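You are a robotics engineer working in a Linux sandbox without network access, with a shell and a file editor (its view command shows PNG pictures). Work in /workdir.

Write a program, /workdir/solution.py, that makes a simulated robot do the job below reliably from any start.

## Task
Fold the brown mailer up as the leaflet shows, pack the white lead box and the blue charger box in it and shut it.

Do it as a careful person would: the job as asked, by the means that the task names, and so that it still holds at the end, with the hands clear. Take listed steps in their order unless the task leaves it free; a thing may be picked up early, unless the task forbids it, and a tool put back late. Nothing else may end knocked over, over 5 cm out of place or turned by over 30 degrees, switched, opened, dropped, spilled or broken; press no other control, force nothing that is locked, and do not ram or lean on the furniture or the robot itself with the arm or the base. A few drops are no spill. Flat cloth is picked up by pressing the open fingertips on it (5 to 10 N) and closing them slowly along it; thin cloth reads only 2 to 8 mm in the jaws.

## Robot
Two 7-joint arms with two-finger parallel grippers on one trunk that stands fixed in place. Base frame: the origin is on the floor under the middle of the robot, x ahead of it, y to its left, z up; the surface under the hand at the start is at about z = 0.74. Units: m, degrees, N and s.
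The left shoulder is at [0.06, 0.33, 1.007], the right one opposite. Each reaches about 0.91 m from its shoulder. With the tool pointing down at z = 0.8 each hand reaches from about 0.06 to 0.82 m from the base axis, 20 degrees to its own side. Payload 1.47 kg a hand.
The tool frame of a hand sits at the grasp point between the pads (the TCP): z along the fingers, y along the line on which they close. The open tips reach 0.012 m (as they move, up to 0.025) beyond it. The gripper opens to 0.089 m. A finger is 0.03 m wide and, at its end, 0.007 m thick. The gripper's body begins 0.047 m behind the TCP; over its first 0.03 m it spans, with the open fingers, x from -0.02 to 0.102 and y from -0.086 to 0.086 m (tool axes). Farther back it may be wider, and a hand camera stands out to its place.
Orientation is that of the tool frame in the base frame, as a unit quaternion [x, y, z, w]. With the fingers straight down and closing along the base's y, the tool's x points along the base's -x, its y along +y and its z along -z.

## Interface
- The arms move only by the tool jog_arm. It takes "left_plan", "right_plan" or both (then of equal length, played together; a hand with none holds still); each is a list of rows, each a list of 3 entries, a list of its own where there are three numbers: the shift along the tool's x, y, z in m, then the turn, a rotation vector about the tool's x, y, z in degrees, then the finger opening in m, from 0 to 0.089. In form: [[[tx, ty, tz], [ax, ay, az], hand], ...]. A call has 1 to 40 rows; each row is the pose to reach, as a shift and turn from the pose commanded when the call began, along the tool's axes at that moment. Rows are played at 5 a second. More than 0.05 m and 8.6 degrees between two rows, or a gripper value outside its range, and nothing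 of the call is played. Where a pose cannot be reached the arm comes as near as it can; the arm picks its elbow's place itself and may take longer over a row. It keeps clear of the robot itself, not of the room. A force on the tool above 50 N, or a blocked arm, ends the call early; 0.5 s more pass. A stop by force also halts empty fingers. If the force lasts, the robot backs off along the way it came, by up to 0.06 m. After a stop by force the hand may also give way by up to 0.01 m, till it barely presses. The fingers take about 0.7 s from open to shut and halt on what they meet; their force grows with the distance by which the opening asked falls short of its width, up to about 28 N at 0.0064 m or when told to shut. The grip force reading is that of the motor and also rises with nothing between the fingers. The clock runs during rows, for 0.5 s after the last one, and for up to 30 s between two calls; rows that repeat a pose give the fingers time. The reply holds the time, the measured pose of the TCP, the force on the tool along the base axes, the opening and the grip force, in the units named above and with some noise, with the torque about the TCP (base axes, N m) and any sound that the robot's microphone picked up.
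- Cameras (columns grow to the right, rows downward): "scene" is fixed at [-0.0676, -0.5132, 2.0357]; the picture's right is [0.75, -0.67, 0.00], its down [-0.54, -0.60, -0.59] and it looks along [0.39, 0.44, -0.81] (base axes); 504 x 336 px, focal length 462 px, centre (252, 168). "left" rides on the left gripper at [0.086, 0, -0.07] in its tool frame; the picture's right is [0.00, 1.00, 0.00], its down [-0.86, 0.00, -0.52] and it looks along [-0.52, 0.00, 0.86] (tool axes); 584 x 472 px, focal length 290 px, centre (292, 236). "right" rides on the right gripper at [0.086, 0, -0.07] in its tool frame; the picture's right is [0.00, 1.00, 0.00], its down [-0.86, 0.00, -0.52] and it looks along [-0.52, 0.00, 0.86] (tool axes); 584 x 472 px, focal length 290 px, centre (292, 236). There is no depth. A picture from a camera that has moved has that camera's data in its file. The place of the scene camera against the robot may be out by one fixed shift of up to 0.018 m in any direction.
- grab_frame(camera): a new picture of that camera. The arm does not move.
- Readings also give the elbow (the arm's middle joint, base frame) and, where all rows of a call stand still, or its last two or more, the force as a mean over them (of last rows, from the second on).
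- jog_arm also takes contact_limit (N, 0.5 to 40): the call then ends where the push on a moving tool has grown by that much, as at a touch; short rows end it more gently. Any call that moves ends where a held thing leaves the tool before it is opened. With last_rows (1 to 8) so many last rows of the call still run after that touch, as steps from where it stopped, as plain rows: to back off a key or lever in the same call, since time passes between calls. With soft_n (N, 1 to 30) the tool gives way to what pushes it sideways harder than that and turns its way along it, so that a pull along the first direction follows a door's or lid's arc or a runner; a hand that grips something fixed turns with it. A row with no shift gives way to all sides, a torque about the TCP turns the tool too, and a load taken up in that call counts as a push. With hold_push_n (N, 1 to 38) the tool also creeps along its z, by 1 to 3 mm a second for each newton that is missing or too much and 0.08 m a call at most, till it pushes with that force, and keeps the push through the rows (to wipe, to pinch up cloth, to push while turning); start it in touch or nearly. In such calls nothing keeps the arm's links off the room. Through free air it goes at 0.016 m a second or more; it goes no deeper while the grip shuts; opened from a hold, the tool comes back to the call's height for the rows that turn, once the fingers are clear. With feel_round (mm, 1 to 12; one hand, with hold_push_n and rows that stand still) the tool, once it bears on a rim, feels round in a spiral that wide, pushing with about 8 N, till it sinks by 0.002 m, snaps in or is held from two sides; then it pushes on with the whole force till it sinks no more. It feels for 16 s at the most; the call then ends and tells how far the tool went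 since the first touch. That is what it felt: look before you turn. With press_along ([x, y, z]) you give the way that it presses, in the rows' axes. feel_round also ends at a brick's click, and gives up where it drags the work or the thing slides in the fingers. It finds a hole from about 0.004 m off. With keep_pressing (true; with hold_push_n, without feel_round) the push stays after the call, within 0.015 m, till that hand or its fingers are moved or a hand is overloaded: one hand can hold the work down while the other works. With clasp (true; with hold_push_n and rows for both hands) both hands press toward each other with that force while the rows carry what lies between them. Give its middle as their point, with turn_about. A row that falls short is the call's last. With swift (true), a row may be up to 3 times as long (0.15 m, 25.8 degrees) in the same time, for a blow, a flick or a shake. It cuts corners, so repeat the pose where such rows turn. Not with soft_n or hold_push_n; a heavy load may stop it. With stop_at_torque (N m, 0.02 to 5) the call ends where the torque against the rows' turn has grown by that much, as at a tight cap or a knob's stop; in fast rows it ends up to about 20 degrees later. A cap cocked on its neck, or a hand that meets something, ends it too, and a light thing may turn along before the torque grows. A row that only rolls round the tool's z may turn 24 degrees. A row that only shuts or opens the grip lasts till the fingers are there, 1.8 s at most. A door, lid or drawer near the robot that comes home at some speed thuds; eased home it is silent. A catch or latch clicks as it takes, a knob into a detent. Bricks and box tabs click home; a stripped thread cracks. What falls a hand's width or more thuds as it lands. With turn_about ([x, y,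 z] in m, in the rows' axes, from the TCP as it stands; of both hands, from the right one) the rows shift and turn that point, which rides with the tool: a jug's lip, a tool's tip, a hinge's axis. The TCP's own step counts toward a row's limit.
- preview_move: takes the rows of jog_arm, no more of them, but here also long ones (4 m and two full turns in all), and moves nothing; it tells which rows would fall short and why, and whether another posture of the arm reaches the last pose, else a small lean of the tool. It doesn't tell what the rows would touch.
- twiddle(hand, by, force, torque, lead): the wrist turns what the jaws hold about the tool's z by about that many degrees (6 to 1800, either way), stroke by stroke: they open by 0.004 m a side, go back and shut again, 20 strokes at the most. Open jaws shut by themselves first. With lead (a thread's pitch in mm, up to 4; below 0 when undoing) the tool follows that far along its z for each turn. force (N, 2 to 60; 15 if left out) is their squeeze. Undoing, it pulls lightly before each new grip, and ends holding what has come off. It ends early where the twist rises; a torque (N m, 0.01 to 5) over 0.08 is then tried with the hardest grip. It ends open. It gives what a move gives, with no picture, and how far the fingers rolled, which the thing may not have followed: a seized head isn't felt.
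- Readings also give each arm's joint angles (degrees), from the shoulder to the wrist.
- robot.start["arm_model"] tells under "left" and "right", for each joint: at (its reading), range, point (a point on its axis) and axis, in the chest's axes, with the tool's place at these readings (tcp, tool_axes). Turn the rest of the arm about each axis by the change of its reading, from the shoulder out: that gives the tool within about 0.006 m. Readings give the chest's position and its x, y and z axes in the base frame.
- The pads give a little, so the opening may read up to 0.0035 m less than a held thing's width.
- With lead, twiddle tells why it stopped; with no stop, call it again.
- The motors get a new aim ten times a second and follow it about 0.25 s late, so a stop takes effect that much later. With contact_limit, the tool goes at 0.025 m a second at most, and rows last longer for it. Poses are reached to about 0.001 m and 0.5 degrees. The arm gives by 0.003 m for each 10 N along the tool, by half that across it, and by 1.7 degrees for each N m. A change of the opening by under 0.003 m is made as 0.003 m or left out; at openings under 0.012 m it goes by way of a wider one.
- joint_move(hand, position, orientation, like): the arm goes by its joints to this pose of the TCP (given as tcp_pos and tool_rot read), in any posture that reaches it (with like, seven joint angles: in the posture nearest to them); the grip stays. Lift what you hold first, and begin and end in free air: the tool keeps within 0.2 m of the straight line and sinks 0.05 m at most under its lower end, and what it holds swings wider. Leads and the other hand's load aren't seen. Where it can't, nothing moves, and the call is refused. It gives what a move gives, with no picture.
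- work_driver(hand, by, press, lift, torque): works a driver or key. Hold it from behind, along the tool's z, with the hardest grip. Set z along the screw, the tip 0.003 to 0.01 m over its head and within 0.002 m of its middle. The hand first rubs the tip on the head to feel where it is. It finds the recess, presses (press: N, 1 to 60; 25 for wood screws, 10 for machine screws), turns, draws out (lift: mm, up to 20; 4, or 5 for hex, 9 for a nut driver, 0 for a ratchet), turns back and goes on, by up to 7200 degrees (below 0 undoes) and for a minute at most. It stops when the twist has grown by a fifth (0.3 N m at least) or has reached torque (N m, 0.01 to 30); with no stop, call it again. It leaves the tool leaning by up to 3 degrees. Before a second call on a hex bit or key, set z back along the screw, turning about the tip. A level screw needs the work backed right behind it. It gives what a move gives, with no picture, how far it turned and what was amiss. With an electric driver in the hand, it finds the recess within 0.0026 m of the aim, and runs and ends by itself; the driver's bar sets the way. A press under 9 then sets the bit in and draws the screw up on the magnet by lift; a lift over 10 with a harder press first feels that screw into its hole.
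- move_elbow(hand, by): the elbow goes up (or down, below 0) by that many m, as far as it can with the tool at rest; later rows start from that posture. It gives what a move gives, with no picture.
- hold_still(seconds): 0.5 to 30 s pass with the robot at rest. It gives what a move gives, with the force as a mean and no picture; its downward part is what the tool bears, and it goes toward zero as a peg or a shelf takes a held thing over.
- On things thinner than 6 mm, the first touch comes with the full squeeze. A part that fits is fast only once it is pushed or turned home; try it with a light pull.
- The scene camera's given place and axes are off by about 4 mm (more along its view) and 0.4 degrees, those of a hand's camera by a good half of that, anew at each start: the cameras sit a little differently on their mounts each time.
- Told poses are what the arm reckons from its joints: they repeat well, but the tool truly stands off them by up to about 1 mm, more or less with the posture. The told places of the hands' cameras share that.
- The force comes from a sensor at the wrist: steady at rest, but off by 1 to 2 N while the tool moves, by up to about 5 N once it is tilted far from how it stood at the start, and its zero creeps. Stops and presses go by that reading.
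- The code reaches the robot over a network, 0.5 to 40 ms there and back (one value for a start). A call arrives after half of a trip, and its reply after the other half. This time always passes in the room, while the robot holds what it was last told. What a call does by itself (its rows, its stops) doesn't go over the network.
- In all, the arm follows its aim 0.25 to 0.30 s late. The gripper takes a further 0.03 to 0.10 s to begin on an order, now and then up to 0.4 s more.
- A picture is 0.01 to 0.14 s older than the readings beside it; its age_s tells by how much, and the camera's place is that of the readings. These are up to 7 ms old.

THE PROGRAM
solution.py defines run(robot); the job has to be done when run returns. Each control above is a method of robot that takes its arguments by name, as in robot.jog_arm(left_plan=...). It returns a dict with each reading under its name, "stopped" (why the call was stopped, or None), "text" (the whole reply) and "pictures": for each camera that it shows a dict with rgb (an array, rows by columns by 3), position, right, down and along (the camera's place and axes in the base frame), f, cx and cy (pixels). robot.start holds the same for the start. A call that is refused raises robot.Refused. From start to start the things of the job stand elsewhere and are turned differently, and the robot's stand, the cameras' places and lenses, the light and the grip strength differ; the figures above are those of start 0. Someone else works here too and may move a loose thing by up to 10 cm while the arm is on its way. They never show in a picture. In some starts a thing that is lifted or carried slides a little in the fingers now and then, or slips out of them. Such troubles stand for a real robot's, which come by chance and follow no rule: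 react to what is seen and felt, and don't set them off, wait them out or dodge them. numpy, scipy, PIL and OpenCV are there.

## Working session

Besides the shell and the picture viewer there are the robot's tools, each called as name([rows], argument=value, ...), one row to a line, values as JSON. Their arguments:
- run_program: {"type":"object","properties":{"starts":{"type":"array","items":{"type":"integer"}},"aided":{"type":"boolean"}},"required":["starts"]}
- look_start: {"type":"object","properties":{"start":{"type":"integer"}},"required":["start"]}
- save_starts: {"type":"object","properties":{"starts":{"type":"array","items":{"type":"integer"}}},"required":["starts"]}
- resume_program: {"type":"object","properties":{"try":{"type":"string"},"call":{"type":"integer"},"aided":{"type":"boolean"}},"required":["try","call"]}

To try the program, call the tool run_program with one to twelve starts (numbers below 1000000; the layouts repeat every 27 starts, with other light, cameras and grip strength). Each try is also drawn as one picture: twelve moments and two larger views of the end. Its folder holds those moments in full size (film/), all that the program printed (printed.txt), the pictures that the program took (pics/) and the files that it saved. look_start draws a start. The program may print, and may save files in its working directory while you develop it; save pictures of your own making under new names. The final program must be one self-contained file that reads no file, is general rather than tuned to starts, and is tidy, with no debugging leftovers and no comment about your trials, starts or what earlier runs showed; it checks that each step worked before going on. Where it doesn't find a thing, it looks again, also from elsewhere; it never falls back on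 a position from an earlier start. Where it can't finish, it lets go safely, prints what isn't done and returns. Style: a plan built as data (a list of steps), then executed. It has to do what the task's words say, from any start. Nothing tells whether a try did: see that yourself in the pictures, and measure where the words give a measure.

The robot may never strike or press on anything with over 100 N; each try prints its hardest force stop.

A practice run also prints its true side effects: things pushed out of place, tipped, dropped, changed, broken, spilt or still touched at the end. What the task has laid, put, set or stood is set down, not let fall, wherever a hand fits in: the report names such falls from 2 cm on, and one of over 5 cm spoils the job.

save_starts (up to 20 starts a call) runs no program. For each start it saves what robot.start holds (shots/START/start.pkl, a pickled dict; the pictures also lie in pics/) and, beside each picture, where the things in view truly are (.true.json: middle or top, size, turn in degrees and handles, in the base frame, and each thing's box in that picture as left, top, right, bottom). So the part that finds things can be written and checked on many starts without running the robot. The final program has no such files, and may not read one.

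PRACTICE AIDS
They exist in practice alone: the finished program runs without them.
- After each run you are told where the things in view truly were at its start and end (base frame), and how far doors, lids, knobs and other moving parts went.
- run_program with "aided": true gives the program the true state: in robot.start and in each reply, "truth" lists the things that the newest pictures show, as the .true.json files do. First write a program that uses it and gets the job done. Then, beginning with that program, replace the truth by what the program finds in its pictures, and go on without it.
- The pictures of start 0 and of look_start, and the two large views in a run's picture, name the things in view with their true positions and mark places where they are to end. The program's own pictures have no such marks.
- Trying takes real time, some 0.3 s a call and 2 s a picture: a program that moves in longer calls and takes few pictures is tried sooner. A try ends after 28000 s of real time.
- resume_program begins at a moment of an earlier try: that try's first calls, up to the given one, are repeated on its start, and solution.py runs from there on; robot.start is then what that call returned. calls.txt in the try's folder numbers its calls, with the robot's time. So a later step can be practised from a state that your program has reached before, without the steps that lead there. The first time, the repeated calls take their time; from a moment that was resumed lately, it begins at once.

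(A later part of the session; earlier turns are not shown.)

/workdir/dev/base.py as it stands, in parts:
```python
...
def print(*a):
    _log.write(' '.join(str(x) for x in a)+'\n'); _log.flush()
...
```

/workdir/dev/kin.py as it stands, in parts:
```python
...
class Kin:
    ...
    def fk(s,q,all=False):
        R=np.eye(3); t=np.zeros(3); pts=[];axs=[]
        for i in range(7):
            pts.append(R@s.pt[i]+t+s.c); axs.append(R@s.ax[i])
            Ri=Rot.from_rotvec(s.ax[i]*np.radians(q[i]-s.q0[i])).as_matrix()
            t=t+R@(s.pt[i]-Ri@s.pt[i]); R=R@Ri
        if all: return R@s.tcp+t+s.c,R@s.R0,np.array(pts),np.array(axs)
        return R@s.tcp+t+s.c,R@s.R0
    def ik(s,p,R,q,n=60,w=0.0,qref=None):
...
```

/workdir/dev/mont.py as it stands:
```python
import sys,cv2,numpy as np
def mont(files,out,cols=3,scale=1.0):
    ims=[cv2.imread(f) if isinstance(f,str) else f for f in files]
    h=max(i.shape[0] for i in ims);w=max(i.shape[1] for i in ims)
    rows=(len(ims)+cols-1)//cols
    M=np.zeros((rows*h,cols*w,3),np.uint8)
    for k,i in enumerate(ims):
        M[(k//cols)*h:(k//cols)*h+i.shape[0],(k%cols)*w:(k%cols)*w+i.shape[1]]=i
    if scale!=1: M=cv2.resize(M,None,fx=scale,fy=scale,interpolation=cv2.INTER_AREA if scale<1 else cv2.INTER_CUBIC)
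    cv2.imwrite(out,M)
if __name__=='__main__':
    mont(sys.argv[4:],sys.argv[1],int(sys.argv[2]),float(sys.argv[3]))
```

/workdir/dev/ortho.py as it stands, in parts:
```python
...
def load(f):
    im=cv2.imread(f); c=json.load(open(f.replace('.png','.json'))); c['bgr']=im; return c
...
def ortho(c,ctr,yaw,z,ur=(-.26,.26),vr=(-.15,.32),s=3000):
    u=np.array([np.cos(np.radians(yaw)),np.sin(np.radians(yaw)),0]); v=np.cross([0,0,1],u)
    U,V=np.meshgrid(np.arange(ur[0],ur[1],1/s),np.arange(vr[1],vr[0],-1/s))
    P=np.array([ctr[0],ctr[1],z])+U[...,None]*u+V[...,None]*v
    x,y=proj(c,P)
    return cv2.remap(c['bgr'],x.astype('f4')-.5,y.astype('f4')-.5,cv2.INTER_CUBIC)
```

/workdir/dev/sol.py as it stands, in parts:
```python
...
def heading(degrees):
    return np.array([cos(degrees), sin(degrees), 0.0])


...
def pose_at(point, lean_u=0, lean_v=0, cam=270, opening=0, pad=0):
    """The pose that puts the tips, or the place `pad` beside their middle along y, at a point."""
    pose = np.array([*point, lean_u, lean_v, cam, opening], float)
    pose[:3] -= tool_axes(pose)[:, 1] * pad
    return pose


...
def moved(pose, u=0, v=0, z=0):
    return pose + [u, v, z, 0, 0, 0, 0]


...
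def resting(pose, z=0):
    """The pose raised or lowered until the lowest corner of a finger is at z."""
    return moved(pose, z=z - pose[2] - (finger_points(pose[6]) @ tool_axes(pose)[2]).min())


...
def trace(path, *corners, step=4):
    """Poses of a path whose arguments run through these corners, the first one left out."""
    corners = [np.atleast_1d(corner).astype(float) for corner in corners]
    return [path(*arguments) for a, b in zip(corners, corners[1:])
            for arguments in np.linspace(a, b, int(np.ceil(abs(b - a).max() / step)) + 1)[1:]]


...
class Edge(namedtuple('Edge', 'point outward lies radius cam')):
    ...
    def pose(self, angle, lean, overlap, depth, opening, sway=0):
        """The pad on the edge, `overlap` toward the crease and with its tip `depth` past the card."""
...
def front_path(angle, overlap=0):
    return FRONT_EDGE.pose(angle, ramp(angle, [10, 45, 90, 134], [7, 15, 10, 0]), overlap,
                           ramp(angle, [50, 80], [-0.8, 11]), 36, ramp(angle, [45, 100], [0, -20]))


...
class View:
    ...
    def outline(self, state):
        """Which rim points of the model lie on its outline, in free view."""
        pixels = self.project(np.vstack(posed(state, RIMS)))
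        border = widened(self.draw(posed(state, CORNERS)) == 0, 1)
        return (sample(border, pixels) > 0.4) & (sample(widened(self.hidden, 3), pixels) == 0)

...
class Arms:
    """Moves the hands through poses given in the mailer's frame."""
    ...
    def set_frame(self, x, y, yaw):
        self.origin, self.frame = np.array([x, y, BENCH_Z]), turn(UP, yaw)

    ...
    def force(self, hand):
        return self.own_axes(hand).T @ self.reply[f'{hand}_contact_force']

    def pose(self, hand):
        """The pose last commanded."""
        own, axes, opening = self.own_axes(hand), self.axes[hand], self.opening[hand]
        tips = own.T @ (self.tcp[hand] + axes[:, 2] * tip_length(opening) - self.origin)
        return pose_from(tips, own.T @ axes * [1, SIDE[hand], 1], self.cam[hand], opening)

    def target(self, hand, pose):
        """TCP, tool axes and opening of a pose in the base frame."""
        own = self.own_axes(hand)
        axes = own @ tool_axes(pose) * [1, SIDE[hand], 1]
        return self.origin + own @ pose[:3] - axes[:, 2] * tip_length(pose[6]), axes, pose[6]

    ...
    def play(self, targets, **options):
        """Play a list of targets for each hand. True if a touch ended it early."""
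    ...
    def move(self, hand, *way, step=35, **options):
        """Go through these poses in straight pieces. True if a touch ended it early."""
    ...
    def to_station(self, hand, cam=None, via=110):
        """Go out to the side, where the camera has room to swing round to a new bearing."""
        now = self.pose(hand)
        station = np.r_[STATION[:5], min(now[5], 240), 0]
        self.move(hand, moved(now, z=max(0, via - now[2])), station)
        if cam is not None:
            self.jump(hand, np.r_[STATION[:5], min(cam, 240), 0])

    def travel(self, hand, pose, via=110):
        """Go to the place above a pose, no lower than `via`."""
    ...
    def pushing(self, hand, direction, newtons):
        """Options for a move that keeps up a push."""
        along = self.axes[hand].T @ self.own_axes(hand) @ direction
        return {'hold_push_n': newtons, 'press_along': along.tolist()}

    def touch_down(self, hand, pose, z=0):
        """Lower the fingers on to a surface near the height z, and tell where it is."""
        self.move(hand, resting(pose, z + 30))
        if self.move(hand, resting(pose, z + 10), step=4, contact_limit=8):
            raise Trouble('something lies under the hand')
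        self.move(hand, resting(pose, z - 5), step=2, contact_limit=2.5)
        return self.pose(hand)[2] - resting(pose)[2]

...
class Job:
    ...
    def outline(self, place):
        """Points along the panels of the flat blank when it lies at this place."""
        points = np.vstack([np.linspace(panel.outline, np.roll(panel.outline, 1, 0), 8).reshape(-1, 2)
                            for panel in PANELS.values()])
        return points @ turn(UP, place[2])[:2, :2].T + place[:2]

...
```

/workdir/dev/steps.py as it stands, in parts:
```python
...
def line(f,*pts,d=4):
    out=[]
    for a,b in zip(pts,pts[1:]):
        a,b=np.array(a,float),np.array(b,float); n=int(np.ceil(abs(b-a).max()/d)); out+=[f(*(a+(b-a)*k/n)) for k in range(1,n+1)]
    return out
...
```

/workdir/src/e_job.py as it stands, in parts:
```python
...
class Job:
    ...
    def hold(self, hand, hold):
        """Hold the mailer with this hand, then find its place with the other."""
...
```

```bash
cd /workdir && cat dev/ortho.py; python3 - <<'E'
import json,glob,sys,numpy as np
sys.path.insert(0,'dev')
import sol
for s in range(14):
    T={}
    for f in glob.glob(f'shots/{s}/pics/*.true.json'):
        d=json.load(open(f))
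        for t in (d if isinstance(d,list) else d.get('things',d)): T[t['name']]=t
    m=T['brown mailer']; pl=np.array([m['centre'][0]*1000,m['centre'][1]*1000,m['yaw']])
    o=sol.Job.outline(None,pl)
    print(s,pl.round(),'near',o[:,0].min().round(),'far',o[:,0].max().round(),[ (k[:12],np.round(np.array(v['centre'][:2])*1000).tolist()) for k,v in T.items() if 'mailer' not in k])
E
```

```text
import cv2,json,numpy as np
def load(f):
    im=cv2.imread(f); c=json.load(open(f.replace('.png','.json'))); c['bgr']=im; return c
def proj(c,P):
    d=P-np.array(c['position']); z=d@np.array(c['along'])
    return c['cx']+c['f']*(d@np.array(c['right']))/z, c['cy']+c['f']*(d@np.array(c['down']))/z
def ortho(c,ctr,yaw,z,ur=(-.26,.26),vr=(-.15,.32),s=3000):
    u=np.array([np.cos(np.radians(yaw)),np.sin(np.radians(yaw)),0]); v=np.cross([0,0,1],u)
    U,V=np.meshgrid(np.arange(ur[0],ur[1],1/s),np.arange(vr[1],vr[0],-1/s))
    P=np.array([ctr[0],ctr[1],z])+U[...,None]*u+V[...,None]*v
    x,y=proj(c,P)
    return cv2.remap(c['bgr'],x.astype('f4')-.5,y.astype('f4')-.5,cv2.INTER_CUBIC)
0 [494.  72. -79.] near 352.0 far 796.0 [('white lead b', [563.0, 469.0]), ('blue charger', [595.0, -254.0])]
1 [ 419.  -12. -123.] near 247.0 far 704.0 [('white lead b', [473.0, 291.0]), ('blue charger', [470.0, -399.0])]
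2 [397. -91. -68.] near 239.0 far 695.0 [('white lead b', [440.0, 238.0]), ('blue charger', [408.0, -439.0])]
3 [512. 141. -94.] near 382.0 far 812.0 [('white lead b', [621.0, 362.0]), ('blue charger', [564.0, -291.0])]
4 [456.  27. -82.] near 320.0 far 758.0 [('white lead b', [549.0, 334.0]), ('blue charger', [518.0, -284.0])]
5 [ 373.   90. -122.] near 204.0 far 659.0 [('white lead b', [482.0, 393.0]), ('blue charger', [532.0, -279.0])]
6 [ 501.   69. -144.] near 282.0 far 740.0 [('white lead b', [486.0, 448.0]), ('blue charger', [496.0, -311.0])]
7 [ 422.  -45. -159.] near 186.0 far 658.0 [('white lead b', [507.0, 277.0]), ('blue charger', [501.0, -430.0])]
8 [515.   8. -46.] near 315.0 far 776.0 [('white lead b', [597.0, 399.0]), ('blue charger', [588.0, -284.0])]
9 [462. 180. -65.] near 300.0 far 757.0 [('white lead b', [550.0, 449.0]), ('blue charger', [555.0, -199.0])]
10 [ 504. -100.  -74.] near 354.0 far 806.0 [('white lead b', [578.0, 186.0]), ('blue charger', [528.0, -473.0])]
11 [378. 137. -78.] near 235.0 far 680.0 [('white lead b', [504.0, 447.0]), ('blue charger', [496.0, -321.0]), ('blue t-shirt', [607.0, 653.0])]
12 [496. -76. -81.] near 358.0 far 798.0 [('white lead b', [562.0, 268.0]), ('blue charger', [570.0, -411.0])]
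13 [380. 121. -82.] near 244.0 far 682.0 [('white lead b', [485.0, 462.0]), ('blue charger', [511.0, -268.0])]
```

```bash
cd /workdir && python3 - <<'E'
import sys,json,glob,numpy as np,cv2
sys.path.insert(0,'dev')
from ortho import *
ims=[]
for s in (0,2,3,5,7,8,11,13):
    f=sorted(glob.glob(f'shots/{s}/pics/*scene.png'))[0]
    c=load(f)
    im=ortho(c,(0,0),-90,.74,ur=(-.6,.6),vr=(.1,1.0),s=400)
    for x in range(200,1000,100):
        y=int((1.0-x/1000)*400); cv2.line(im,(0,y),(12,y),(0,0,255),1); cv2.putText(im,str(x),(14,y+4),0,.35,(0,0,255),1)
    cv2.line(im,(0,int((1-.717)*400)),(480,int((1-.717)*400)),(0,255,0),1)
    cv2.line(im,(0,int((1-.361)*400)),(480,int((1-.361)*400)),(0,255,0),1)
    cv2.putText(im,str(s),(440,20),0,.7,(0,255,255),2)
    ims.append(im[:360,:480])
cv2.imwrite('/tmp/o.png',np.vstack([np.hstack(ims[:4]),np.hstack(ims[4:])]))
E
```

```text
(no output)
```

View /tmp/o.png

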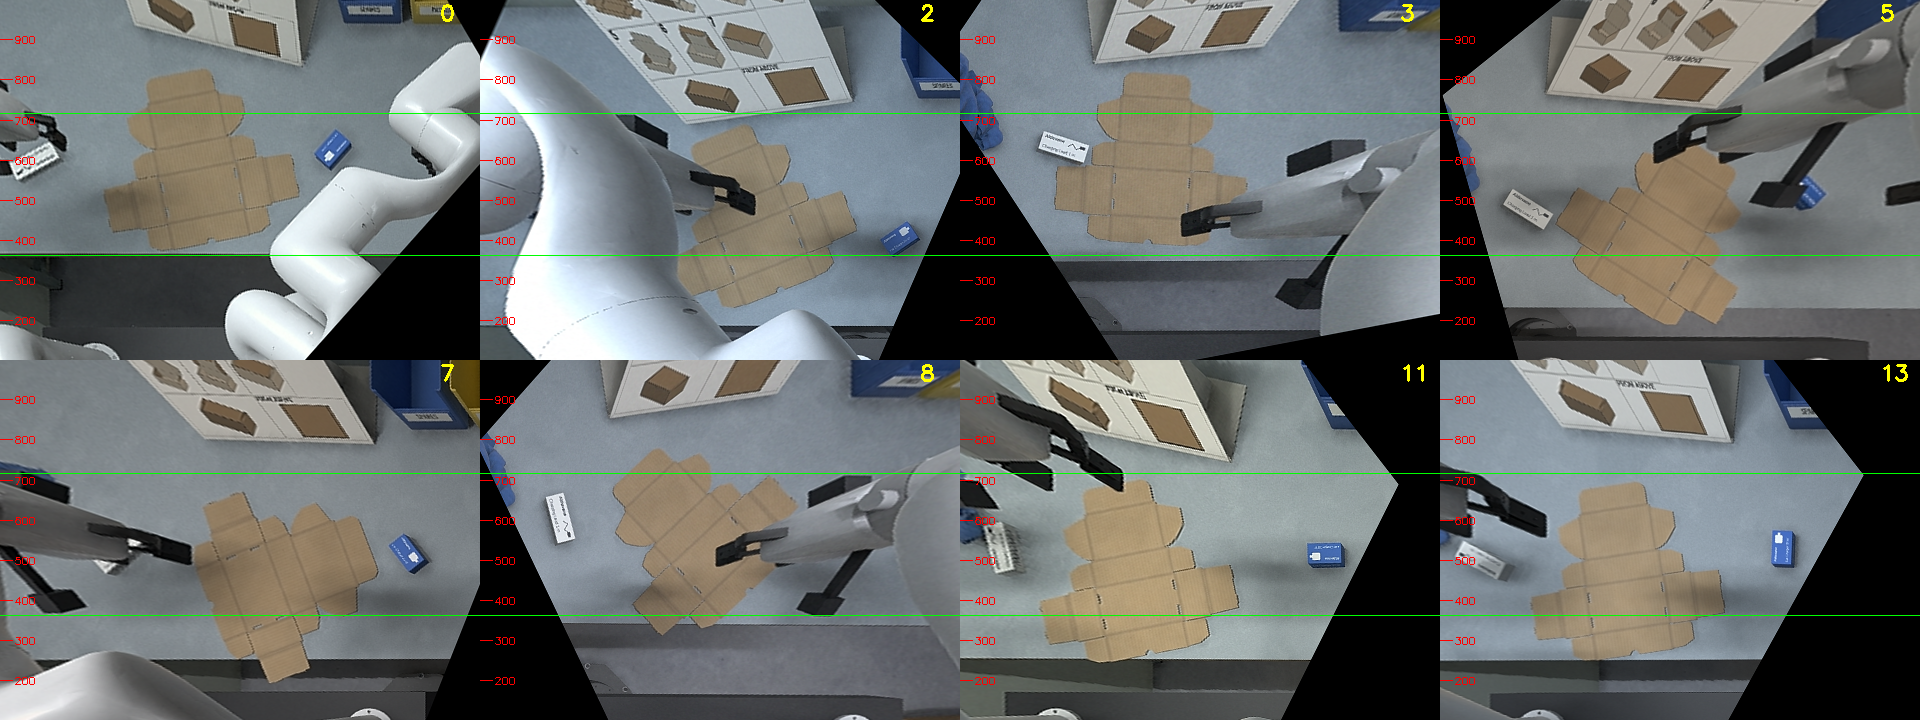

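```bash
cd /workdir && cat dev/kin.py && cat > dev/cfg.py <<'E'
RESUME='/workdir/runs/066_start7/st04.pkl'; FROM=4; UNTIL=5; TRIES=1; DUMP=False; PRINT=False
TOL=0.4
def go(job,P,log):
    from sol import np,front_path,FRONT_EDGE,BASE_BEHIND_FRONT,heading,resting,moved,trace
    job.hold('left',BASE_BEHIND_FRONT); arms=job.arms; hand='right'; path=front_path; inward=-heading(270); start=path(0,-8)
    J=lambda: log('     J',np.round(arms.reply['right_joint angles']))
    for jump,step,N in ((0,3,8),(1,3,8),(0,1,8),(1,1,8),(1,1,12)):
        log('-- variant',jump,step,N)
        arms.to_station(hand,0); arms.travel(hand,start,60); J()
        if jump: arms.jump(hand,moved(start,z=55)); J()
        floor=arms.touch_down(hand,start); log('floor',floor); J()
        pressed=resting(path(0,2.5),floor-1.2)
        arms.move(hand,resting(start,floor-.5)); arms.move(hand,pressed,step=2)
        arms.move(hand,*[pressed]*8,**arms.pushing(hand,inward,N)); J()
        off=(arms.pose(hand)-path(0))[:3]; log('off',off)
        arms.move(hand,*[moved(p,*off) for p in trace(path,0,15,step=step)],**arms.pushing(hand,inward,N)); J()
        log('off',(arms.pose(hand)-path(15))[:3])
        if arms.force(hand)[1]<-3: break
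        arms.move(hand,moved(arms.pose(hand),v=-12,z=2))
E
```

```text
import numpy as np,pickle
from scipy.spatial.transform import Rotation as Rot
from scipy.optimize import least_squares
class Kin:
    def __init__(s,start,h):
        m=start['arm_model'][h]; s.q0=np.array(m['at']); s.rng=np.array(m['range']); s.pt=np.array(m['point']); s.ax=np.array(m['axis']); s.ax/=np.linalg.norm(s.ax,axis=1)[:,None]
        s.tcp=np.array(m['tcp']); s.R0=np.array(m['tool_axes']).T; s.c=np.array(start['chest position'])
    def fk(s,q,all=False):
        R=np.eye(3); t=np.zeros(3); pts=[];axs=[]
        for i in range(7):
            pts.append(R@s.pt[i]+t+s.c); axs.append(R@s.ax[i])
            Ri=Rot.from_rotvec(s.ax[i]*np.radians(q[i]-s.q0[i])).as_matrix()
            t=t+R@(s.pt[i]-Ri@s.pt[i]); R=R@Ri
        if all: return R@s.tcp+t+s.c,R@s.R0,np.array(pts),np.array(axs)
        return R@s.tcp+t+s.c,R@s.R0
    def ik(s,p,R,q,n=60,w=0.0,qref=None):
        q=np.array(q,float)
        for _ in range(n):
            pp,RR,pts,axs=s.fk(q,True)
            e=np.r_[p-pp,0.3*Rot.from_matrix(R@RR.T).as_rotvec()]
            if np.linalg.norm(e)<1e-4 and _>5: break
            J=np.vstack([np.cross(axs,pp-pts).T,0.3*axs.T])
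            Jp=J.T@np.linalg.inv(J@J.T+1e-4*np.eye(6))
            dq=Jp@e
            if qref is not None: dq+=(np.eye(7)-Jp@J)@np.radians(qref-q)*w
            dq*=min(1,0.3/max(1e-9,np.abs(dq).max()))
            q=np.clip(q+np.degrees(dq),s.rng[:,0]+2,s.rng[:,1]-2)
        return q,np.linalg.norm(e)
```

resume_program(try="066_start7", call=140, aided=true)

```text
start 7: the program ran to its end; ended at 263 s after 21 calls; force stops 0; side effects: mailer is still touched; mailer front is still touched; picture: runs/068_start7/film.png
truly, at the start (base frame, m): brown mailer middle [0.422, -0.045, 0.741], turned -159.0 degrees; white lead box middle [0.507, 0.277, 0.749], turned -49.0 degrees; brown mailer inside top [0.424, -0.048, 0.743], turned -159.0 degrees; blue charger box middle [0.501, -0.43, 0.751], turned -142.0 degrees; brown mailer left front ear middle [0.504, 0.083, 0.741], turned to -0.0 degrees (shut 90.0, open 0.0); brown mailer front wall middle [0.39, 0.041, 0.741], turned to 0.0 degrees (shut 90.0, open 0.0); brown mailer left outer wall middle [0.545, 0.002, 0.741], turned to -0.0 degrees (shut 90.0, open 0.0); brown mailer left wall top middle [0.578, 0.014, 0.741], turned to 0.0 degrees (shut 90.0, open 0.0); brown mailer left inner wall middle [0.611, 0.027, 0.741], turned to 0.0 degrees (shut 90.0, open 0.0); brown mailer right front ear middle [0.277, -0.003, 0.741], turned to -0.0 degrees (shut 90.0, open 0.0); brown mailer right lid wing middle [0.383, -0.254, 0.741], turned to 0.0 degrees (shut 90.0, open 0.0); brown mailer left back ear middle [0.567, -0.086, 0.741], turned to 0.0 degrees (shut 90.0, open 0.0); brown mailer right back ear middle [0.341, -0.172, 0.741], turned to 0.0 degrees (shut 90.0, open 0.0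); brown mailer back wall middle [0.455, -0.13, 0.741], turned to -0.0 degrees (shut 90.0, open 0.0); brown mailer lid middle [0.486, -0.214, 0.741], turned to -0.0 degrees (shut 90.0, open 0.0); brown mailer right outer wall middle [0.3, -0.091, 0.741], turned to -0.0 degrees (shut 90.0, open 0.0)
truly, at the end (base frame, m): brown mailer middle [0.396, 0.0, 0.741], turned -92.0 degrees; white lead box middle [0.449, 0.345, 0.749], turned -180.0 degrees; brown mailer inside top [0.4, 0.0, 0.743], turned -92.0 degrees; blue charger box middle [0.501, -0.43, 0.751], turned -142.0 degrees; brown mailer front wall middle [0.305, 0.004, 0.748], turned to 11.8 degrees (shut 90.0, open 0.0); brown mailer back wall middle [0.487, -0.004, 0.741], turned to 0.0 degrees (shut 90.0, open 0.0); brown mailer right front ear middle [0.301, -0.117, 0.748], turned to 0.0 degrees (shut 90.0, open 0.0); brown mailer left back ear middle [0.491, 0.118, 0.742], turned to 0.0 degrees (shut 90.0, open 0.0); brown mailer left outer wall middle [0.401, 0.131, 0.742], turned to 0.0 degrees (shut 90.0, open 0.0); brown mailer right back ear middle [0.481, -0.125, 0.742], turned to 0.0 degrees (shut 90.0, open 0.0); brown mailer lid middle [0.577, -0.007, 0.741], turned to -0.0 degrees (shut 90.0, open 0.0); brown mailer right outer wall middle [0.39, -0.131, 0.741], turned to -0.0 degrees (shut 90.0, open 0.0); brown mailer left wall top middle [0.403, 0.167, 0.742], turned to 0.1 degrees (shut 90.0, open 0.0); brown mailer left front ear middle [0.312, 0.125, 0.748], turned to 0.0 degrees (shut 90.0, open 0.0); brown mailer right wall top middle [0.389, -0.166, 0.742], turned to 0.1 degrees (shut 90.0, open 0.0); brown mailer left lid wing middle [0.582, 0.104, 0.742], turned to 0.0 degrees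 (shut 90.0, open 0.0)
truly, parts that move: brown mailer left front ear turns from 90 (shut) to 0 (open) degrees: -0 at the start, -0 to 0.1 on the way, 0 at the end; brown mailer front wall turns from 90 (shut) to 0 (open) degrees: 0 at the start, 0 to 11.8 on the way, 11.8 at the end; brown mailer left outer wall turns from 90 (shut) to 0 (open) degrees: -0 at the start, -0 to -0 on the way, 0 at the end; brown mailer left wall top turns from 90 (shut) to 0 (open) degrees: 0 at the start, 0 to 0.1 on the way, 0.1 at the end; brown mailer left inner wall turns from 90 (shut) to 0 (open) degrees: 0 at the start, 0 to 0 on the way, 0 at the end; brown mailer right front ear turns from 90 (shut) to 0 (open) degrees: -0 at the start, -0 to -0 on the way, 0 at the end; brown mailer right lid wing turns from 90 (shut) to 0 (open) degrees: 0 at the start, 0 to 0.1 on the way, 0.1 at the end; brown mailer left back ear turns from 90 (shut) to 0 (open) degrees: 0 at the start, 0 to 0 on the way, 0 at the end
```

```bash
cd /workdir && dev/L | sed -n '/variant/,$p' | cut -c1-170
```

```text
-- variant 0 3 8
152 t249   |lF[ 0.  1. 30.] r[289.6  -0.1 169.7] F[-0. -0.  0.] o0/17N j[-1, 8, 116]  
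153 t250 join  |lF[-0.  2. 30.] r[289.7   0.  170.1] F[-0. -0.  0.] o0/16N j[6, 1, 99]  
154 t253   |lF[-1.  2. 29.] r[  40.2 -114.8   59.2] F[-0. -0.  0.] o36 j[16, 41, 150]  
     J [ 16.  -8.  41. 152.  -1.  31. 150.]
155 t253   |lF[ 0.  1. 31.] r[  40.3 -113.5   32.8] F[-1. -0.  0.] o36 j[13, 43, 157]  
156 t255   |lF[ 0.  1. 31.] r[  40.2 -114.6   12.6] F[-1. -1.  0.] o36 j[12, 42, 165]  
157 t257   |lF[ 0.  1. 30.] r[  40.3 -113.8    3.2] F[-1. -1.  0.] o36 j[13, 40, 169] STOP 
floor 0.28815307053389283
     J [ 13.   6.  40. 152. -26.  22. 169.]
158 t258   |lF[ 0.  1. 30.] r[  40.3 -114.6    3.1] F[1. 0. 3.] o36 j[13, 40, 170]  
159 t260   |lF[-0.  2. 30.] r[  39.4 -105.7    3.2] F[ 1. -5.  6.] o37/2N j[12, 39, 169]  
160 t262   |lF[-0.  2. 30.] r[  39.4 -105.3    2.9] F[-0. -9.  8.] o38/5N j[12, 39, 168]  
     J [ 12.   7.  39. 151. -27.  22. 168.]
off [-0.6  1.  -0.2]
161 t263   |lF[ 0.  1. 30.] r[  39.5 -103.7   17.1] F[-2. -7. -2.] o37/3N j[12, 40, 167] front=12  
     J [ 12.   3.  40. 152. -24.  23. 167.]
off [-0.5  0.8 -3.2]
```

```bash
cd /workdir && cat > /tmp/k.py <<'E'
import sys,pickle,numpy as np
sys.path.insert(0,'dev')
from kin import Kin
import sol
from sol import *
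np.set_printoptions(precision=0,suppress=True,linewidth=200)
st=pickle.load(open('shots/7/start.pkl','rb'))
K=Kin(st,'right'); print(K.rng.T)
class R: start=st
A=Arms(R)
for x in (380,420):
  for yaw in (-90,-75):
    A.set_frame(x,0,yaw)
    tcp,ax,_=A.target('right',front_path(0))
    print('site',x,yaw)
    for j1 in (0,15,30,45,60,75):
        q,e=K.ik(tcp/1000,ax,[j1,5,55-j1,150,0,30,140],w=0)
        print('   ',q,round(e,4),(K.fk(q,True)[2][3]*1000))
E
python3 /tmp/k.py
```

```text
[[-175. -116. -175.   -3. -175.  -95. -175.]
 [ 175.  118.  175.  181.  175.  178.  175.]]
site 380 -90
    [  5.   5.  48. 154. -27.  20. 168.] 0.0 [ 116. -286. 1296.]
    [ 18.   4.  35. 155. -24.  20. 165.] 0.0 [ 109. -282. 1297.]
    [ 32.   3.  21. 155. -21.  19. 163.] 0.0 [ 105. -279. 1297.]
    [ 47.   3.   7. 155. -19.  19. 162.] 0.0 [ 101. -276. 1297.]
    [ 62.   3.  -8. 155. -17.  19. 160.] 0.0 [  97. -274. 1297.]
    [ 77.   3. -22. 155. -14.  19. 159.] 0.0 [  94. -272. 1297.]
site 380 -75
    [ -4.   1.  52. 159. -18.  15. 140.] 0.0 [ 100. -291. 1300.]
    [ 12.   1.  37. 159. -16.  15. 139.] 0.0 [  98. -290. 1300.]
    [ 27.   1.  22. 159. -16.  15. 139.] 0.0 [  97. -289. 1300.]
    [ 43.   1.   6. 159. -15.  15. 139.] 0.0 [  96. -288. 1300.]
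    [ 58.   1.  -9. 159. -15.  15. 138.] 0.0 [  96. -288. 1300.]
    [ 73.   1. -24. 159. -14.  15. 138.] 0.0 [  95. -287. 1300.]
site 420 -90
    [  6.   9.  41. 149. -31.  22. 165.] 0.0 [ 141. -287. 1290.]
    [ 17.   8.  31. 150. -26.  21. 162.] 0.0 [ 132. -279. 1291.]
    [ 31.   7.  18. 150. -22.  20. 159.] 0.0 [ 124. -273. 1292.]
    [ 45.   6.   4. 150. -18.  19. 156.] 0.0 [ 117. -267. 1292.]
    [ 60.   6. -10. 151. -13.  19. 153.] 0.0 [ 110. -262. 1292.]
    [ 75.   7. -24. 151.  -8.  19. 149.] 0.0 [ 102. -256. 1292.]
site 420 -75
    [ -2.   7.  44. 153. -27.  18. 142.] 0.0 [ 133. -296. 1294.]
    [ 11.   5.  32. 153. -22.  17. 138.] 0.0 [ 125. -289. 1295.]
    [ 26.   5.  18. 154. -17.  16. 135.] 0.0 [ 120. -283. 1295.]
    [ 40.   4.   4. 154. -14.  16. 132.] 0.0 [ 115. -278. 1295.]
    [ 55.   5. -10. 154. -10.  16. 130.] 0.0 [ 110. -274. 1295.]
    [ 70.   5. -24. 154.  -6.  16. 127.] 0.0 [ 105. -269. 1295.]
```

```bash
cd /workdir && sed -n '/== step 4/,/== step 6/p' runs/060_start0/log.txt | cut -c1-150 | grep -v 'join' | head -48; grep -n 'front=' runs/066_start1/log.txt | cut -c1-170
```

```text
== step 4 raise the front wall from call 68
69 t120   r[290.1   0.3 169.8] F[-0. -0.  0.] o0 j[19, -12, 99]  
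70 t122   r[290.    0.1 169.9] F[ 0. -0.  0.] o0 j[19, -12, 99]  
71 t123   l[199.4  -0.8 240.1] F[0. 0. 0.] o0 j[6, 6, 96]  
73 t126   l[169.9 -89.8 250.6] F[0. 0. 0.] o0 j[2, 20, 136]  
75 t128   l[199.7   0.5 239.9] F[-0. -0.  0.] o0 j[4, 8, 95]  
76 t129   l[290.   -0.8 169.9] F[-0.  0.  0.] o0 j[-2, 8, 94]  
78 t136   l[  1.1  35.3 109.8] F[-0.  0.  0.] o0 j[20, 10, -53]  
79 t138   l[ 0.  34.8 35.9] F[ 0.  0. -0.] o0 j[20, 11, -60]  
80 t139   l[-0.5 35.3 16.6] F[-0.  0.  0.] o0 j[20, 12, -61]  
81 t141   l[-0.8 35.3  8.9] F[-0.  0.  1.] o0 j[20, 12, -62] STOP 
82 t144   l[-0.8 35.5  7.4] F[-4.  2. 28.] o0 j[19, 13, -64]  
83 t145   l[-0.8 35.5  7.3] F[ 0.  0. 30.] o0 j[20, 13, -63]  
84 t147   |lF[ 0.  0. 30.] r[200.    0.3 239.9] F[ 0. -0.  0.] o0 j[24, -10, 101]  
86 t149   |lF[ 0.  0. 30.] r[170.9 -90.  249.6] F[ 0. -0.  0.] o0 j[19, 6, 146]  
88 t152   |lF[ 0.  1. 30.] r[198.6  -0.9 240.3] F[ 0. -0.  0.] o0 j[24, -10, 101]  
89 t155   |lF[ 0.  0. 30.] r[  40.5 -113.3   59.9] F[ 0. -0.  0.] o35 j[29, 23, 147]  
90 t156   |lF[ 0.  1. 30.] r[  40.2 -114.7   32.7] F[ 0. -0.  0.] o35 j[28, 23, 152]  
91 t158   |lF[ 0.  0. 30.] r[  39.3 -114.5   13.4] F[ 0. -0.  0.] o35 j[27, 22, 157]  
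92 t160   |lF[ 0.  0. 30.] r[  40.1 -113.6    0.6] F[0. 0. 0.] o36 j[28, 21, 160] STOP 
93 t161   |lF[ 1.  0. 30.] r[  40.1 -115.     0.7] F[0. 0. 0.] o36 j[28, 21, 161]  
94 t163   |lF[ 0.  1. 30.] r[  39.9 -106.4   -0.4] F[-0. -7.  4.] o37 j[27, 21, 159]  
95 t165   |lF[ 0.  1. 30.] r[  39.9 -106.2   -0.5] F[ 1. -8.  4.] o37 j[27, 21, 159]  
96 t166   |lF[ 1. -0. 31.] r[  40.4 -106.4    1.5] F[-0. -2.  0.] o36 j[27, 21, 159] STOP ['stopped in row 3 (right hand): the held thing left the too
97 t169   |lF[ 0.  1. 30.] r[ 40.4 -93.5  41.9] F[ 1. -5. -0.] o36 j[28, 22, 162] front=38  
98 t174   |lF[ 0.  1. 30.] r[39.5 -7.1 46.1] F[-0. -4.  1.] o36 j[29, 6, 90] front=132  
99 t180 hold  |lF[ 0.  0. 30.] |rF[-0. -4.  1.]  
100 t182   |lF[ 0.  0. 29.] r[ 40.  -62.9 100.2] F[-0. -0.  0.] o50 j[32, 12, 127] front=76  
101 t184   |lF[ 0.  0. 30.] r[200.5   0.4 239.6] F[ 0. -0.  0.] o0 j[24, -11, 101]  
103 t186   |lF[ 0.  0. 30.] r[169.8 -90.3 249.5] F[ 0. -0.  0.] o0 j[20, 6, 146]  
105 t188   |lF[ 0.  0. 31.] r[199.4   0.7 240.8] F[ 0. -0.  1.] o0 j[24, -10, 101]  
## 4 raise the front wall @68 t188 [421.  -3. -90.] front=76
== step 5 lift the back wall from call 105
106 t190   l[ -1.6  37.6 102.9] F[-0. -0.  0.] o0 j[20, 11, -54]  
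107 t193   l[290.3  -0.9 169.8] F[-0.  0. -0.] o0 j[6, 0, -54]  
108 t194   l[290.   -0.8 169.8] F[-0.  0. -0.] o0 j[6, 0, -53]  
109 t196   r[289.8  -0.2 169.2] F[ 0. -0.  0.] o0 j[18, -11, 99]  
110 t197   r[289.5  -0.  169.5] F[-0. -0.  0.] o0 j[18, -11, 99]  
111 t198   l[290.1   0.7 169.9] F[-0.  0. -0.] o0 j[6, 0, -53]  
113 t203   l[199.6  -0.7 240.1] F[ 0.  0. -0.] o0 j[11, 2, 97]  
115 t206   l[170.7 -89.4 250.5] F[-0. -0. -0.] o0 j[7, 16, 139]  
117 t208   l[200.   -0.  240.1] F[ 0.  0. -0.] o0 j[10, 2, 97]  
118 t209   l[289.9  -0.3 169.1] F[ 0.  0. -0.] o0 j[4, 2, 96]  
120 t217   l[ 40.3  -6.  109.9] F[0. 0. 0.] o0 j[25, 9, -80]  
121 t218   l[40.7 -4.2 35.4] F[ 0.  0. -0.] o0 j[25, 11, -90]  
122 t220   l[40.  -5.5 15.2] F[-0.  0. -0.] o0 j[24, 12, -93]  
123 t222   l[39.9 -5.4  8.4] F[-0.  0.  0.] o0 j[24, 12, -94] STOP 
124 t224   l[39.9 -5.6  8. ] F[-2. -3. 26.] o0 j[24, 14, -95]  
108:   >13 follow True sh0.84 err[2.1 0.8 0.6] front=1/2
132:138 t237   |lF[-2.  3. 29.] r[ 39.7 -92.1  45. ] F[-3. -3. -3.] o36 j[12, 42, 168] front=40  
133:139 t242   |lF[-2.  3. 29.] r[39.9 -7.3 44.6] F[ 1. -3.  1.] o36 j[23, 15, 94] front=133  
135:141 t250   |lF[-2.  3. 29.] r[ 40.  -63.7  99.8] F[0. 0. 0.] o50 j[25, 24, 129] front=77  
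137:   >15 follow True sh0.93 err[2.6 0.9 0.7] front=77/77
138:## 4 raise the front wall @121 t253 [398.  -1. -93.] front=77
```

```bash
cd /workdir && cat > dev/cfg.py <<'E'
RESUME='/workdir/runs/066_start7/st04.pkl'; FROM=4; UNTIL=5; TRIES=1; DUMP=False; PRINT=False
TOL=2.9
def go(job,P,log):
    from sol import np,heading,resting,moved,trace,pose_at,HANDS,cos,wrap
    arms=job.arms; sign=1
    def truth():
        r=P.grab_frame(camera='scene'); return P.place()
    for name,tip,N,speed in (('base',pose_at((110,0,0),cam=0),7,8),('15N',pose_at((110,0,0),cam=0),15,8),('3N',pose_at((110,0,0),cam=0),3,8),('slow',pose_at((110,0,0),cam=0),7,2),
            ('open30',pose_at((110,0,0),cam=0,opening=30),7,8),('open80',pose_at((110,0,0),cam=0,opening=80),7,8),('leanu',pose_at((110,0,0),15,0,0),7,8),('leanu open',pose_at((110,0,0),15,0,0,40),7,8),('leanv',pose_at((110,0,0),0,12,0),7,8),('u150',pose_at((150,0,0),0,0,0),7,8)):
        place=truth(); way=np.array([0,0,20.*sign]); sign=-sign
        start=np.r_[place[:2],place[2]]; arms.set_frame(*start); tip=resting(tip)
        for hand in HANDS:
            arms.travel(hand,tip,30); arms.move(hand,moved(tip,z=12))
        arms.play({hand:[arms.target(hand,moved(tip,z=z)) for z in (9,6,4,2,1,1)] for hand in HANDS})
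        rows={hand:[] for hand in HANDS}
        for phase in np.linspace(0,180,int(38/speed)+4)[1:]:
            arms.set_frame(*start+way*(1-cos(phase))/2)
            for hand in HANDS: rows[hand].append(arms.target(hand,tip))
        arms.play({h:[arms.target(h,arms.pose(h))]*6 for h in HANDS},**dict(hold_push_n=N)) if N>8 or N<5 else 0
        arms.play(rows,hold_push_n=N); F=[arms.force(h).round(1) for h in HANDS]
        arms.play({hand:[arms.target(hand,moved(tip,z=z)) for z in (10,30)] for hand in HANDS})
        log('-- ',name,way,truth()-place,F)
E
```

```text
(no output)
```

resume_program(try="066_start7", call=140, aided=true)

```text
start 7: the program ran to its end; ended at 327 s after 93 calls; force stops 0; side effects: none; picture: runs/069_start7/film.png
truly, at the start (base frame, m): brown mailer middle [0.422, -0.045, 0.741], turned -159.0 degrees; white lead box middle [0.507, 0.277, 0.749], turned -49.0 degrees; brown mailer inside top [0.424, -0.048, 0.743], turned -159.0 degrees; blue charger box middle [0.501, -0.43, 0.751], turned -142.0 degrees; brown mailer left front ear middle [0.504, 0.083, 0.741], turned to -0.0 degrees (shut 90.0, open 0.0); brown mailer front wall middle [0.39, 0.041, 0.741], turned to 0.0 degrees (shut 90.0, open 0.0); brown mailer left outer wall middle [0.545, 0.002, 0.741], turned to -0.0 degrees (shut 90.0, open 0.0); brown mailer left wall top middle [0.578, 0.014, 0.741], turned to 0.0 degrees (shut 90.0, open 0.0); brown mailer left inner wall middle [0.611, 0.027, 0.741], turned to 0.0 degrees (shut 90.0, open 0.0); brown mailer right front ear middle [0.277, -0.003, 0.741], turned to -0.0 degrees (shut 90.0, open 0.0); brown mailer right lid wing middle [0.383, -0.254, 0.741], turned to 0.0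 degrees (shut 90.0, open 0.0); brown mailer left back ear middle [0.567, -0.086, 0.741], turned to 0.0 degrees (shut 90.0, open 0.0); brown mailer right back ear middle [0.341, -0.172, 0.741], turned to 0.0 degrees (shut 90.0, open 0.0); brown mailer back wall middle [0.455, -0.13, 0.741], turned to -0.0 degrees (shut 90.0, open 0.0); brown mailer lid middle [0.486, -0.214, 0.741], turned to -0.0 degrees (shut 90.0, open 0.0); brown mailer right outer wall middle [0.3, -0.091, 0.741], turned to -0.0 degrees (shut 90.0, open 0.0)
truly, at the end (base frame, m): brown mailer middle [0.396, 0.002, 0.742], turned -104.0 degrees; white lead box middle [0.449, 0.345, 0.749], turned -180.0 degrees; brown mailer inside top [0.4, 0.001, 0.743], turned -104.0 degrees; blue charger box middle [0.501, -0.43, 0.751], turned -142.0 degrees; brown mailer right wall top middle [0.355, -0.16, 0.742], turned to 0.1 degrees (shut 90.0, open 0.0); brown mailer right outer wall middle [0.364, -0.125, 0.742], turned to -0.0 degrees (shut 90.0, open 0.0); brown mailer left outer wall middle [0.429, 0.128, 0.742], turned to -0.0 degrees (shut 90.0, open 0.0); brown mailer left wall top middle [0.438, 0.163, 0.742], turned to 0.1 degrees (shut 90.0, open 0.0); brown mailer right inner wall middle [0.346, -0.194, 0.742], turned to 0.0 degrees (shut 90.0, open 0.0); brown mailer left inner wall middle [0.446, 0.197, 0.742], turned to 0.0 degrees (shut 90.0, open 0.0); brown mailer right front ear middle [0.279, -0.093, 0.742], turned to 0.0 degrees (shut 90.0, open 0.0); brown mailer left back ear middle [0.514, 0.096, 0.742], turned to 0.0 degrees (shut 90.0, open 0.0); brown mailer left front ear middle [0.339, 0.141, 0.742], turned to 0.0 degrees (shut 90.0, open 0.0); brown mailer right back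 ear middle [0.453, -0.138, 0.742], turned to 0.0 degrees (shut 90.0, open 0.0); brown mailer left lid wing middle [0.6, 0.064, 0.742], turned to 0.0 degrees (shut 90.0, open 0.0); brown mailer back wall middle [0.485, -0.021, 0.742], turned to -0.0 degrees (shut 90.0, open 0.0)
truly, parts that move: brown mailer left front ear turns from 90 (shut) to 0 (open) degrees: -0 at the start, -0 to 0.1 on the way, 0 at the end; brown mailer front wall turns from 90 (shut) to 0 (open) degrees: 0 at the start, 0 to 0 on the way, 0 at the end; brown mailer left outer wall turns from 90 (shut) to 0 (open) degrees: -0 at the start, -0 to -0 on the way, -0 at the end; brown mailer left wall top turns from 90 (shut) to 0 (open) degrees: 0 at the start, 0 to 0.1 on the way, 0.1 at the end; brown mailer left inner wall turns from 90 (shut) to 0 (open) degrees: 0 at the start, 0 to 0 on the way, 0 at the end; brown mailer right front ear turns from 90 (shut) to 0 (open) degrees: -0 at the start, -0 to -0 on the way, 0 at the end; brown mailer right lid wing turns from 90 (shut) to 0 (open) degrees: 0 at the start, 0 to 0.1 on the way, 0.1 at the end; brown mailer left back ear turns from 90 (shut) to 0 (open) degrees: 0 at the start, 0 to 0.1 on the way, 0 at the end
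```

```bash
cd /workdir && dev/L | grep -e '^--' -e Error | cut -c1-170
```

```text
--  base [ 0.  0. 20.] [-4. -2.  9.] [array([0.6, 3.7, 6.9]), array([-0.5, -3.4,  6.9])]
--  15N [  0.   0. -20.] [ -1.   1. -12.] [array([ 0.8, -6.7, 12.9]), array([ 1.4,  6.2, 14.8])]
--  3N [ 0.  0. 20.] [-1. -2.  5.] [array([0.6, 0.9, 3.7]), array([-0.1, -1.9,  3.1])]
--  slow [  0.   0. -20.] [ -1.   2. -12.] [array([ 1. , -4.1,  6.7]), array([-0.2,  3.2,  6.6])]
--  open30 [ 0.  0. 20.] [-1. -1.  6.] [array([0.1, 2.9, 6.1]), array([-1. , -2. ,  5.5])]
--  open80 [  0.   0. -20.] [ -1.   1. -10.] [array([-0.1, -3.7,  8.2]), array([-0.3,  2.7,  7.1])]
--  leanu [ 0.  0. 20.] [ 0.  0. 10.] [array([0.5, 2.7, 6.6]), array([-0.5, -2.3,  5.4])]
--  leanu open [  0.   0. -20.] [ 2.  0. -7.] [array([-0.2, -4.1,  6.4]), array([-0.1,  3.1,  6.1])]
--  leanv [ 0.  0. 20.] [8. 1. 9.] [array([1.4, 1.7, 4.8]), array([ 0.1, -4.4,  8.3])]
--  u150 [  0.   0. -20.] [ -1.   2. -10.] [array([ 0.1, -3.9,  6.2]), array([-0.5,  2.9,  7. ])]
```

```bash
cd /workdir && for r in 060_start0 066_start1; do sed -n '/== step 3/,/== step 4/p' runs/$r/log.txt | grep 'AT\|==' | cut -c1-170; done; grep -h 'o3[678]/' runs/066_start1/log.txt | cut -c1-150;  sed -n '/== step 5/,/== step 6/p' runs/060_start0/log.txt | tail -22 | head -14| cut -c1-150
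```

```text
== step 3 lay the blank square from call 28
36 t66   l[167.5  39.5   3.5] F[-0.  0.  0.] o0 j[7, 16, 122] r[39.9 69.1  3.4] F[ 0. -0.  0.] o0 j[29, 4, 124] AT[479.  54. -82.   0.] STOP ['stopped in row 8 (left hand
== step 3 lay the blank square from call 42
48 t90   l[107.5   4.7   3.1] F[ 5.  1. 11.] o0 j[14, 18, 124] r[102.1   5.8   2.9] F[-2.  3.  8.] o0 j[29, 3, 129] AT[417. -10. -91.   0.]  
49 t92   l[104.6   0.8  46.5] F[ 0. -0.  0.] o0 j[12, 20, 121] r[105.3   1.   47.4] F[ 0. -0.  0.] o0 j[29, 4, 128] AT[415. -11. -91.   0.]  
61 t110   l[100.6   1.    2.9] F[-3. -2.  9.] o0 j[13, 18, 130] r[107.1   0.7   3. ] F[ 6. -4. 14.] o0 j[30, 2, 122] AT[421.  -4. -90.   0.]  
== step 4 raise the front wall from call 68
== step 3 lay the blank square from call 42
50 t82   l[108.3   3.7   2.8] F[0. 4. 8.] o0/22N j[24, 11, 146] r[111.    0.7   3.9] F[ 2. -3.  7.] o0/22N j[18, 12, 109] AT[ 409.   -6. -108.    0.]  
61 t99   l[109.3   4.    2.9] F[1. 4. 8.] o0/22N j[28, 6, 135] r[110.5   0.3   4.2] F[ 1. -2.  6.] o0/22N j[9, 22, 121] AT[401.  -2. -99.   0.]  
72 t118   l[109.    3.8   2.8] F[-1.  2.  6.] o0/22N j[28, 5, 129] r[109.9  -0.8   3.8] F[ 1. -3.  6.] o0/22N j[4, 27, 128] AT[399.  -2. -94.   0.]  
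== step 4 raise the front wall from call 88
106 t171   |lF[-1.  1. 29.] r[  39.6 -106.5    3.6] F[ 1. -7.  6.] o38/4N j[-60, 118, 138]  
107 t174   |lF[-1.  1. 29.] r[  39.5 -106.3    3.5] F[ 2. -8.  7.] o38/4N j[-61, 118, 137]  
136 t232   |lF[-2.  2. 29.] r[  39.2 -106.3    3.5] F[ 1. -5.  7.] o37/3N j[11, 40, 168]  
137 t234   |lF[-2.  3. 29.] r[  38.9 -105.5    3.5] F[ 1. -8.  8.] o38/4N j[11, 40, 167]  
124 t224   l[39.9 -5.6  8. ] F[-2. -3. 26.] o0 j[24, 14, -95]  
125 t225   l[39.7 -5.7  8. ] F[-1.  0. 24.] o0 j[24, 14, -95]  
126 t227   |lF[-1.  0. 24.] r[199.2  -0.2 239.9] F[ 0. -0.  0.] o0 j[23, -9, 100]  
128 t229   |lF[-0.  0. 24.] r[170.6 -89.9 250.3] F[ 0. -0.  1.] o0 j[18, 7, 145]  
130 t230   |lF[-1.  0. 24.] r[199.9   0.7 239.4] F[ 0. -0.  1.] o0 j[23, -9, 100]  
131 t233   |lF[-2.  0. 24.] r[103.1 211.3 110.2] F[-0.  0.  1.] o44 j[25, -7, 125]  
132 t234   |lF[-1.  0. 25.] r[102.8 211.6  32.6] F[-0.  0.  1.] o44 j[25, -6, 124]  
133 t235   |lF[-1.  0. 24.] r[102.9 211.3  12.8] F[-0.  0.  0.] o44 j[24, -6, 123]  
134 t238   |lF[-1.  0. 24.] r[103.  211.5   3. ] F[-0. -0.  0.] o44 j[24, -6, 123] STOP 
135 t238   |lF[-1.  0. 24.] r[102.9 211.7   2.7] F[-0.  0.  2.] o44 j[25, -6, 124]  
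136 t240   |lF[-1.  0. 24.] r[103.1 202.3   2.9] F[-0.  3.  1.] o45 j[25, -6, 124]  
137 t242   |lF[ 1. -2. 26.] r[104.4 199.1   2.8] F[2. 7. 0.] o46 j[26, -7, 124] AT[419.  -2. -91.   0.]  
138 t251   |lF[ 0. -3. 25.] r[106.7 159.8 110.2] F[3. 4. 2.] o45 j[17, -1, 110] back=30 lid=14 wingR=3  
139 t254   |lF[ 0. -3. 25.] r[109.3  48.  156.6] F[1. 1. 1.] o44 j[13, 3, 90] back=76  
```

```bash
cd /workdir && cat dev/vt.py dev/looks.py; ls runs/066_start1/*.pkl | head -3; ls runs/060_start0/*.pkl | head -3; python3 - <<'E'
import sys,pickle,numpy as np,cv2
sys.path.insert(0,'dev')
rows=[]
for r in ('066_start1','066_start7'):
    d=pickle.load(open(f'runs/{r}/look001.pkl','rb'))
    rows.append(np.hstack([cv2.resize(cv2.imdecode(p['png'],1)[...,::-1],None,fx=.55,fy=.55) for p in d['pics']]))
cv2.imwrite('/tmp/m.png',np.vstack(rows))
E
```

```text
import sys,time; sys.path.insert(0,'/workdir/dev')
from looks import *
import sol; from sol import *
np.set_printoptions(precision=1,suppress=True,linewidth=200)
def tplace(T,n='brown mailer'): t=T[n]; return np.array([t['centre'][0]*1000,t['centre'][1]*1000,t['yaw']])
def mkview(d,k,eyes):
    p=d['pics'][k]; r=d['reply']
    hand=p.get('hand') or min(HANDS,key=lambda h:np.linalg.norm(np.array(r[h+'_tcp_pos'])-p['position']))
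    o=OTHER[hand]; oh=p.get('other') or (1000*np.array(r[o+'_tcp_pos']),Rotation.from_quat(r[o+'_tool_rot']).as_matrix(),1000*r[o+'_opening'])
    return View(p,eyes.mounts[hand],p['opening'] if 'opening' in p else 1000*r[hand+'_opening'],oh)
def show(v,state,t=''):
    im=np.clip(v.rgb,0,255).astype('u1')[...,::-1].copy(); im[v.hidden]//=2; im[v.hidden,2]+=60
    im[(abs(v.distance)<.55)&~v.hidden]=(0,255,0)
    if state is not None: im[v.draw(posed(state,CORNERS))==2]=(255,0,255)
    return label(im,t)
def short(k): w=k.split(); return k if len(w)==1 else (w[0][0]+'ear' if len(w)==3 else w[0])+w[-1][0].upper()
def tstate(d): return np.r_[tplace(d['T']),[d['ang'][c] for c in CREASES]]
def zoom(v,st,x0,y0,w,h,S=4):
    im=cv2.resize(np.asarray(v.picture['rgb'])[y0:y0+h,x0:x0+w,::-1],None,fx=S,fy=S,interpolation=cv2.INTER_NEAREST)
    D=cv2.resize(v.distance[y0:y0+h,x0:x0+w],None,fx=S,fy=S,interpolation=cv2.INTER_LINEAR); im[abs(D)<.6/S]=(0,255,0)
    Hd=cv2.resize(v.hidden[y0:y0+h,x0:x0+w].astype('u1'),None,fx=S,fy=S,interpolation=cv2.INTER_NEAREST)>0; im[Hd,2]=im[Hd,2]//2+70
    P=v.project(np.vstack(posed(st,RIMS)))[v.outline(st)]
    for p in P: cv2.circle(im,tuple(((p-[x0,y0]+.5)*S).astype(int).tolist()),2,(255,0,255),-1)
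    return im
import pickle,glob,cv2,numpy as np,sys
sys.path.insert(0,'/workdir/dev')
from mont import mont
def load(f):
    d=pickle.load(open(f,'rb'))
    for p in d['pics']: p['rgb']=cv2.imdecode(p.pop('png'),1)
    d['file']=f
    return d
def looks(run): return [load(f) for f in sorted(glob.glob(f'/workdir/runs/{run}*/look*.pkl'))]
def label(im,t):
    im=np.ascontiguousarray(im); cv2.putText(im,t,(5,22),0,.7,(0,255,255),2); return im
if __name__=='__main__':
    L=looks(sys.argv[1]); a,b=int(sys.argv[2]),int(sys.argv[3])
    ims=[label(d['pics'][0]['rgb'][...,::-1],f"{i} {d['kind']} {d['step'][:28]}") for i,d in enumerate(L)][a:b]
    mont(ims,'/tmp/m.png',4,float(sys.argv[4]) if len(sys.argv)>4 else .66)
runs/066_start1/look001.pkl
runs/066_start1/look002.pkl
runs/066_start1/look003.pkl
runs/060_start0/look001.pkl
runs/060_start0/look002.pkl
runs/060_start0/look003.pkl
```

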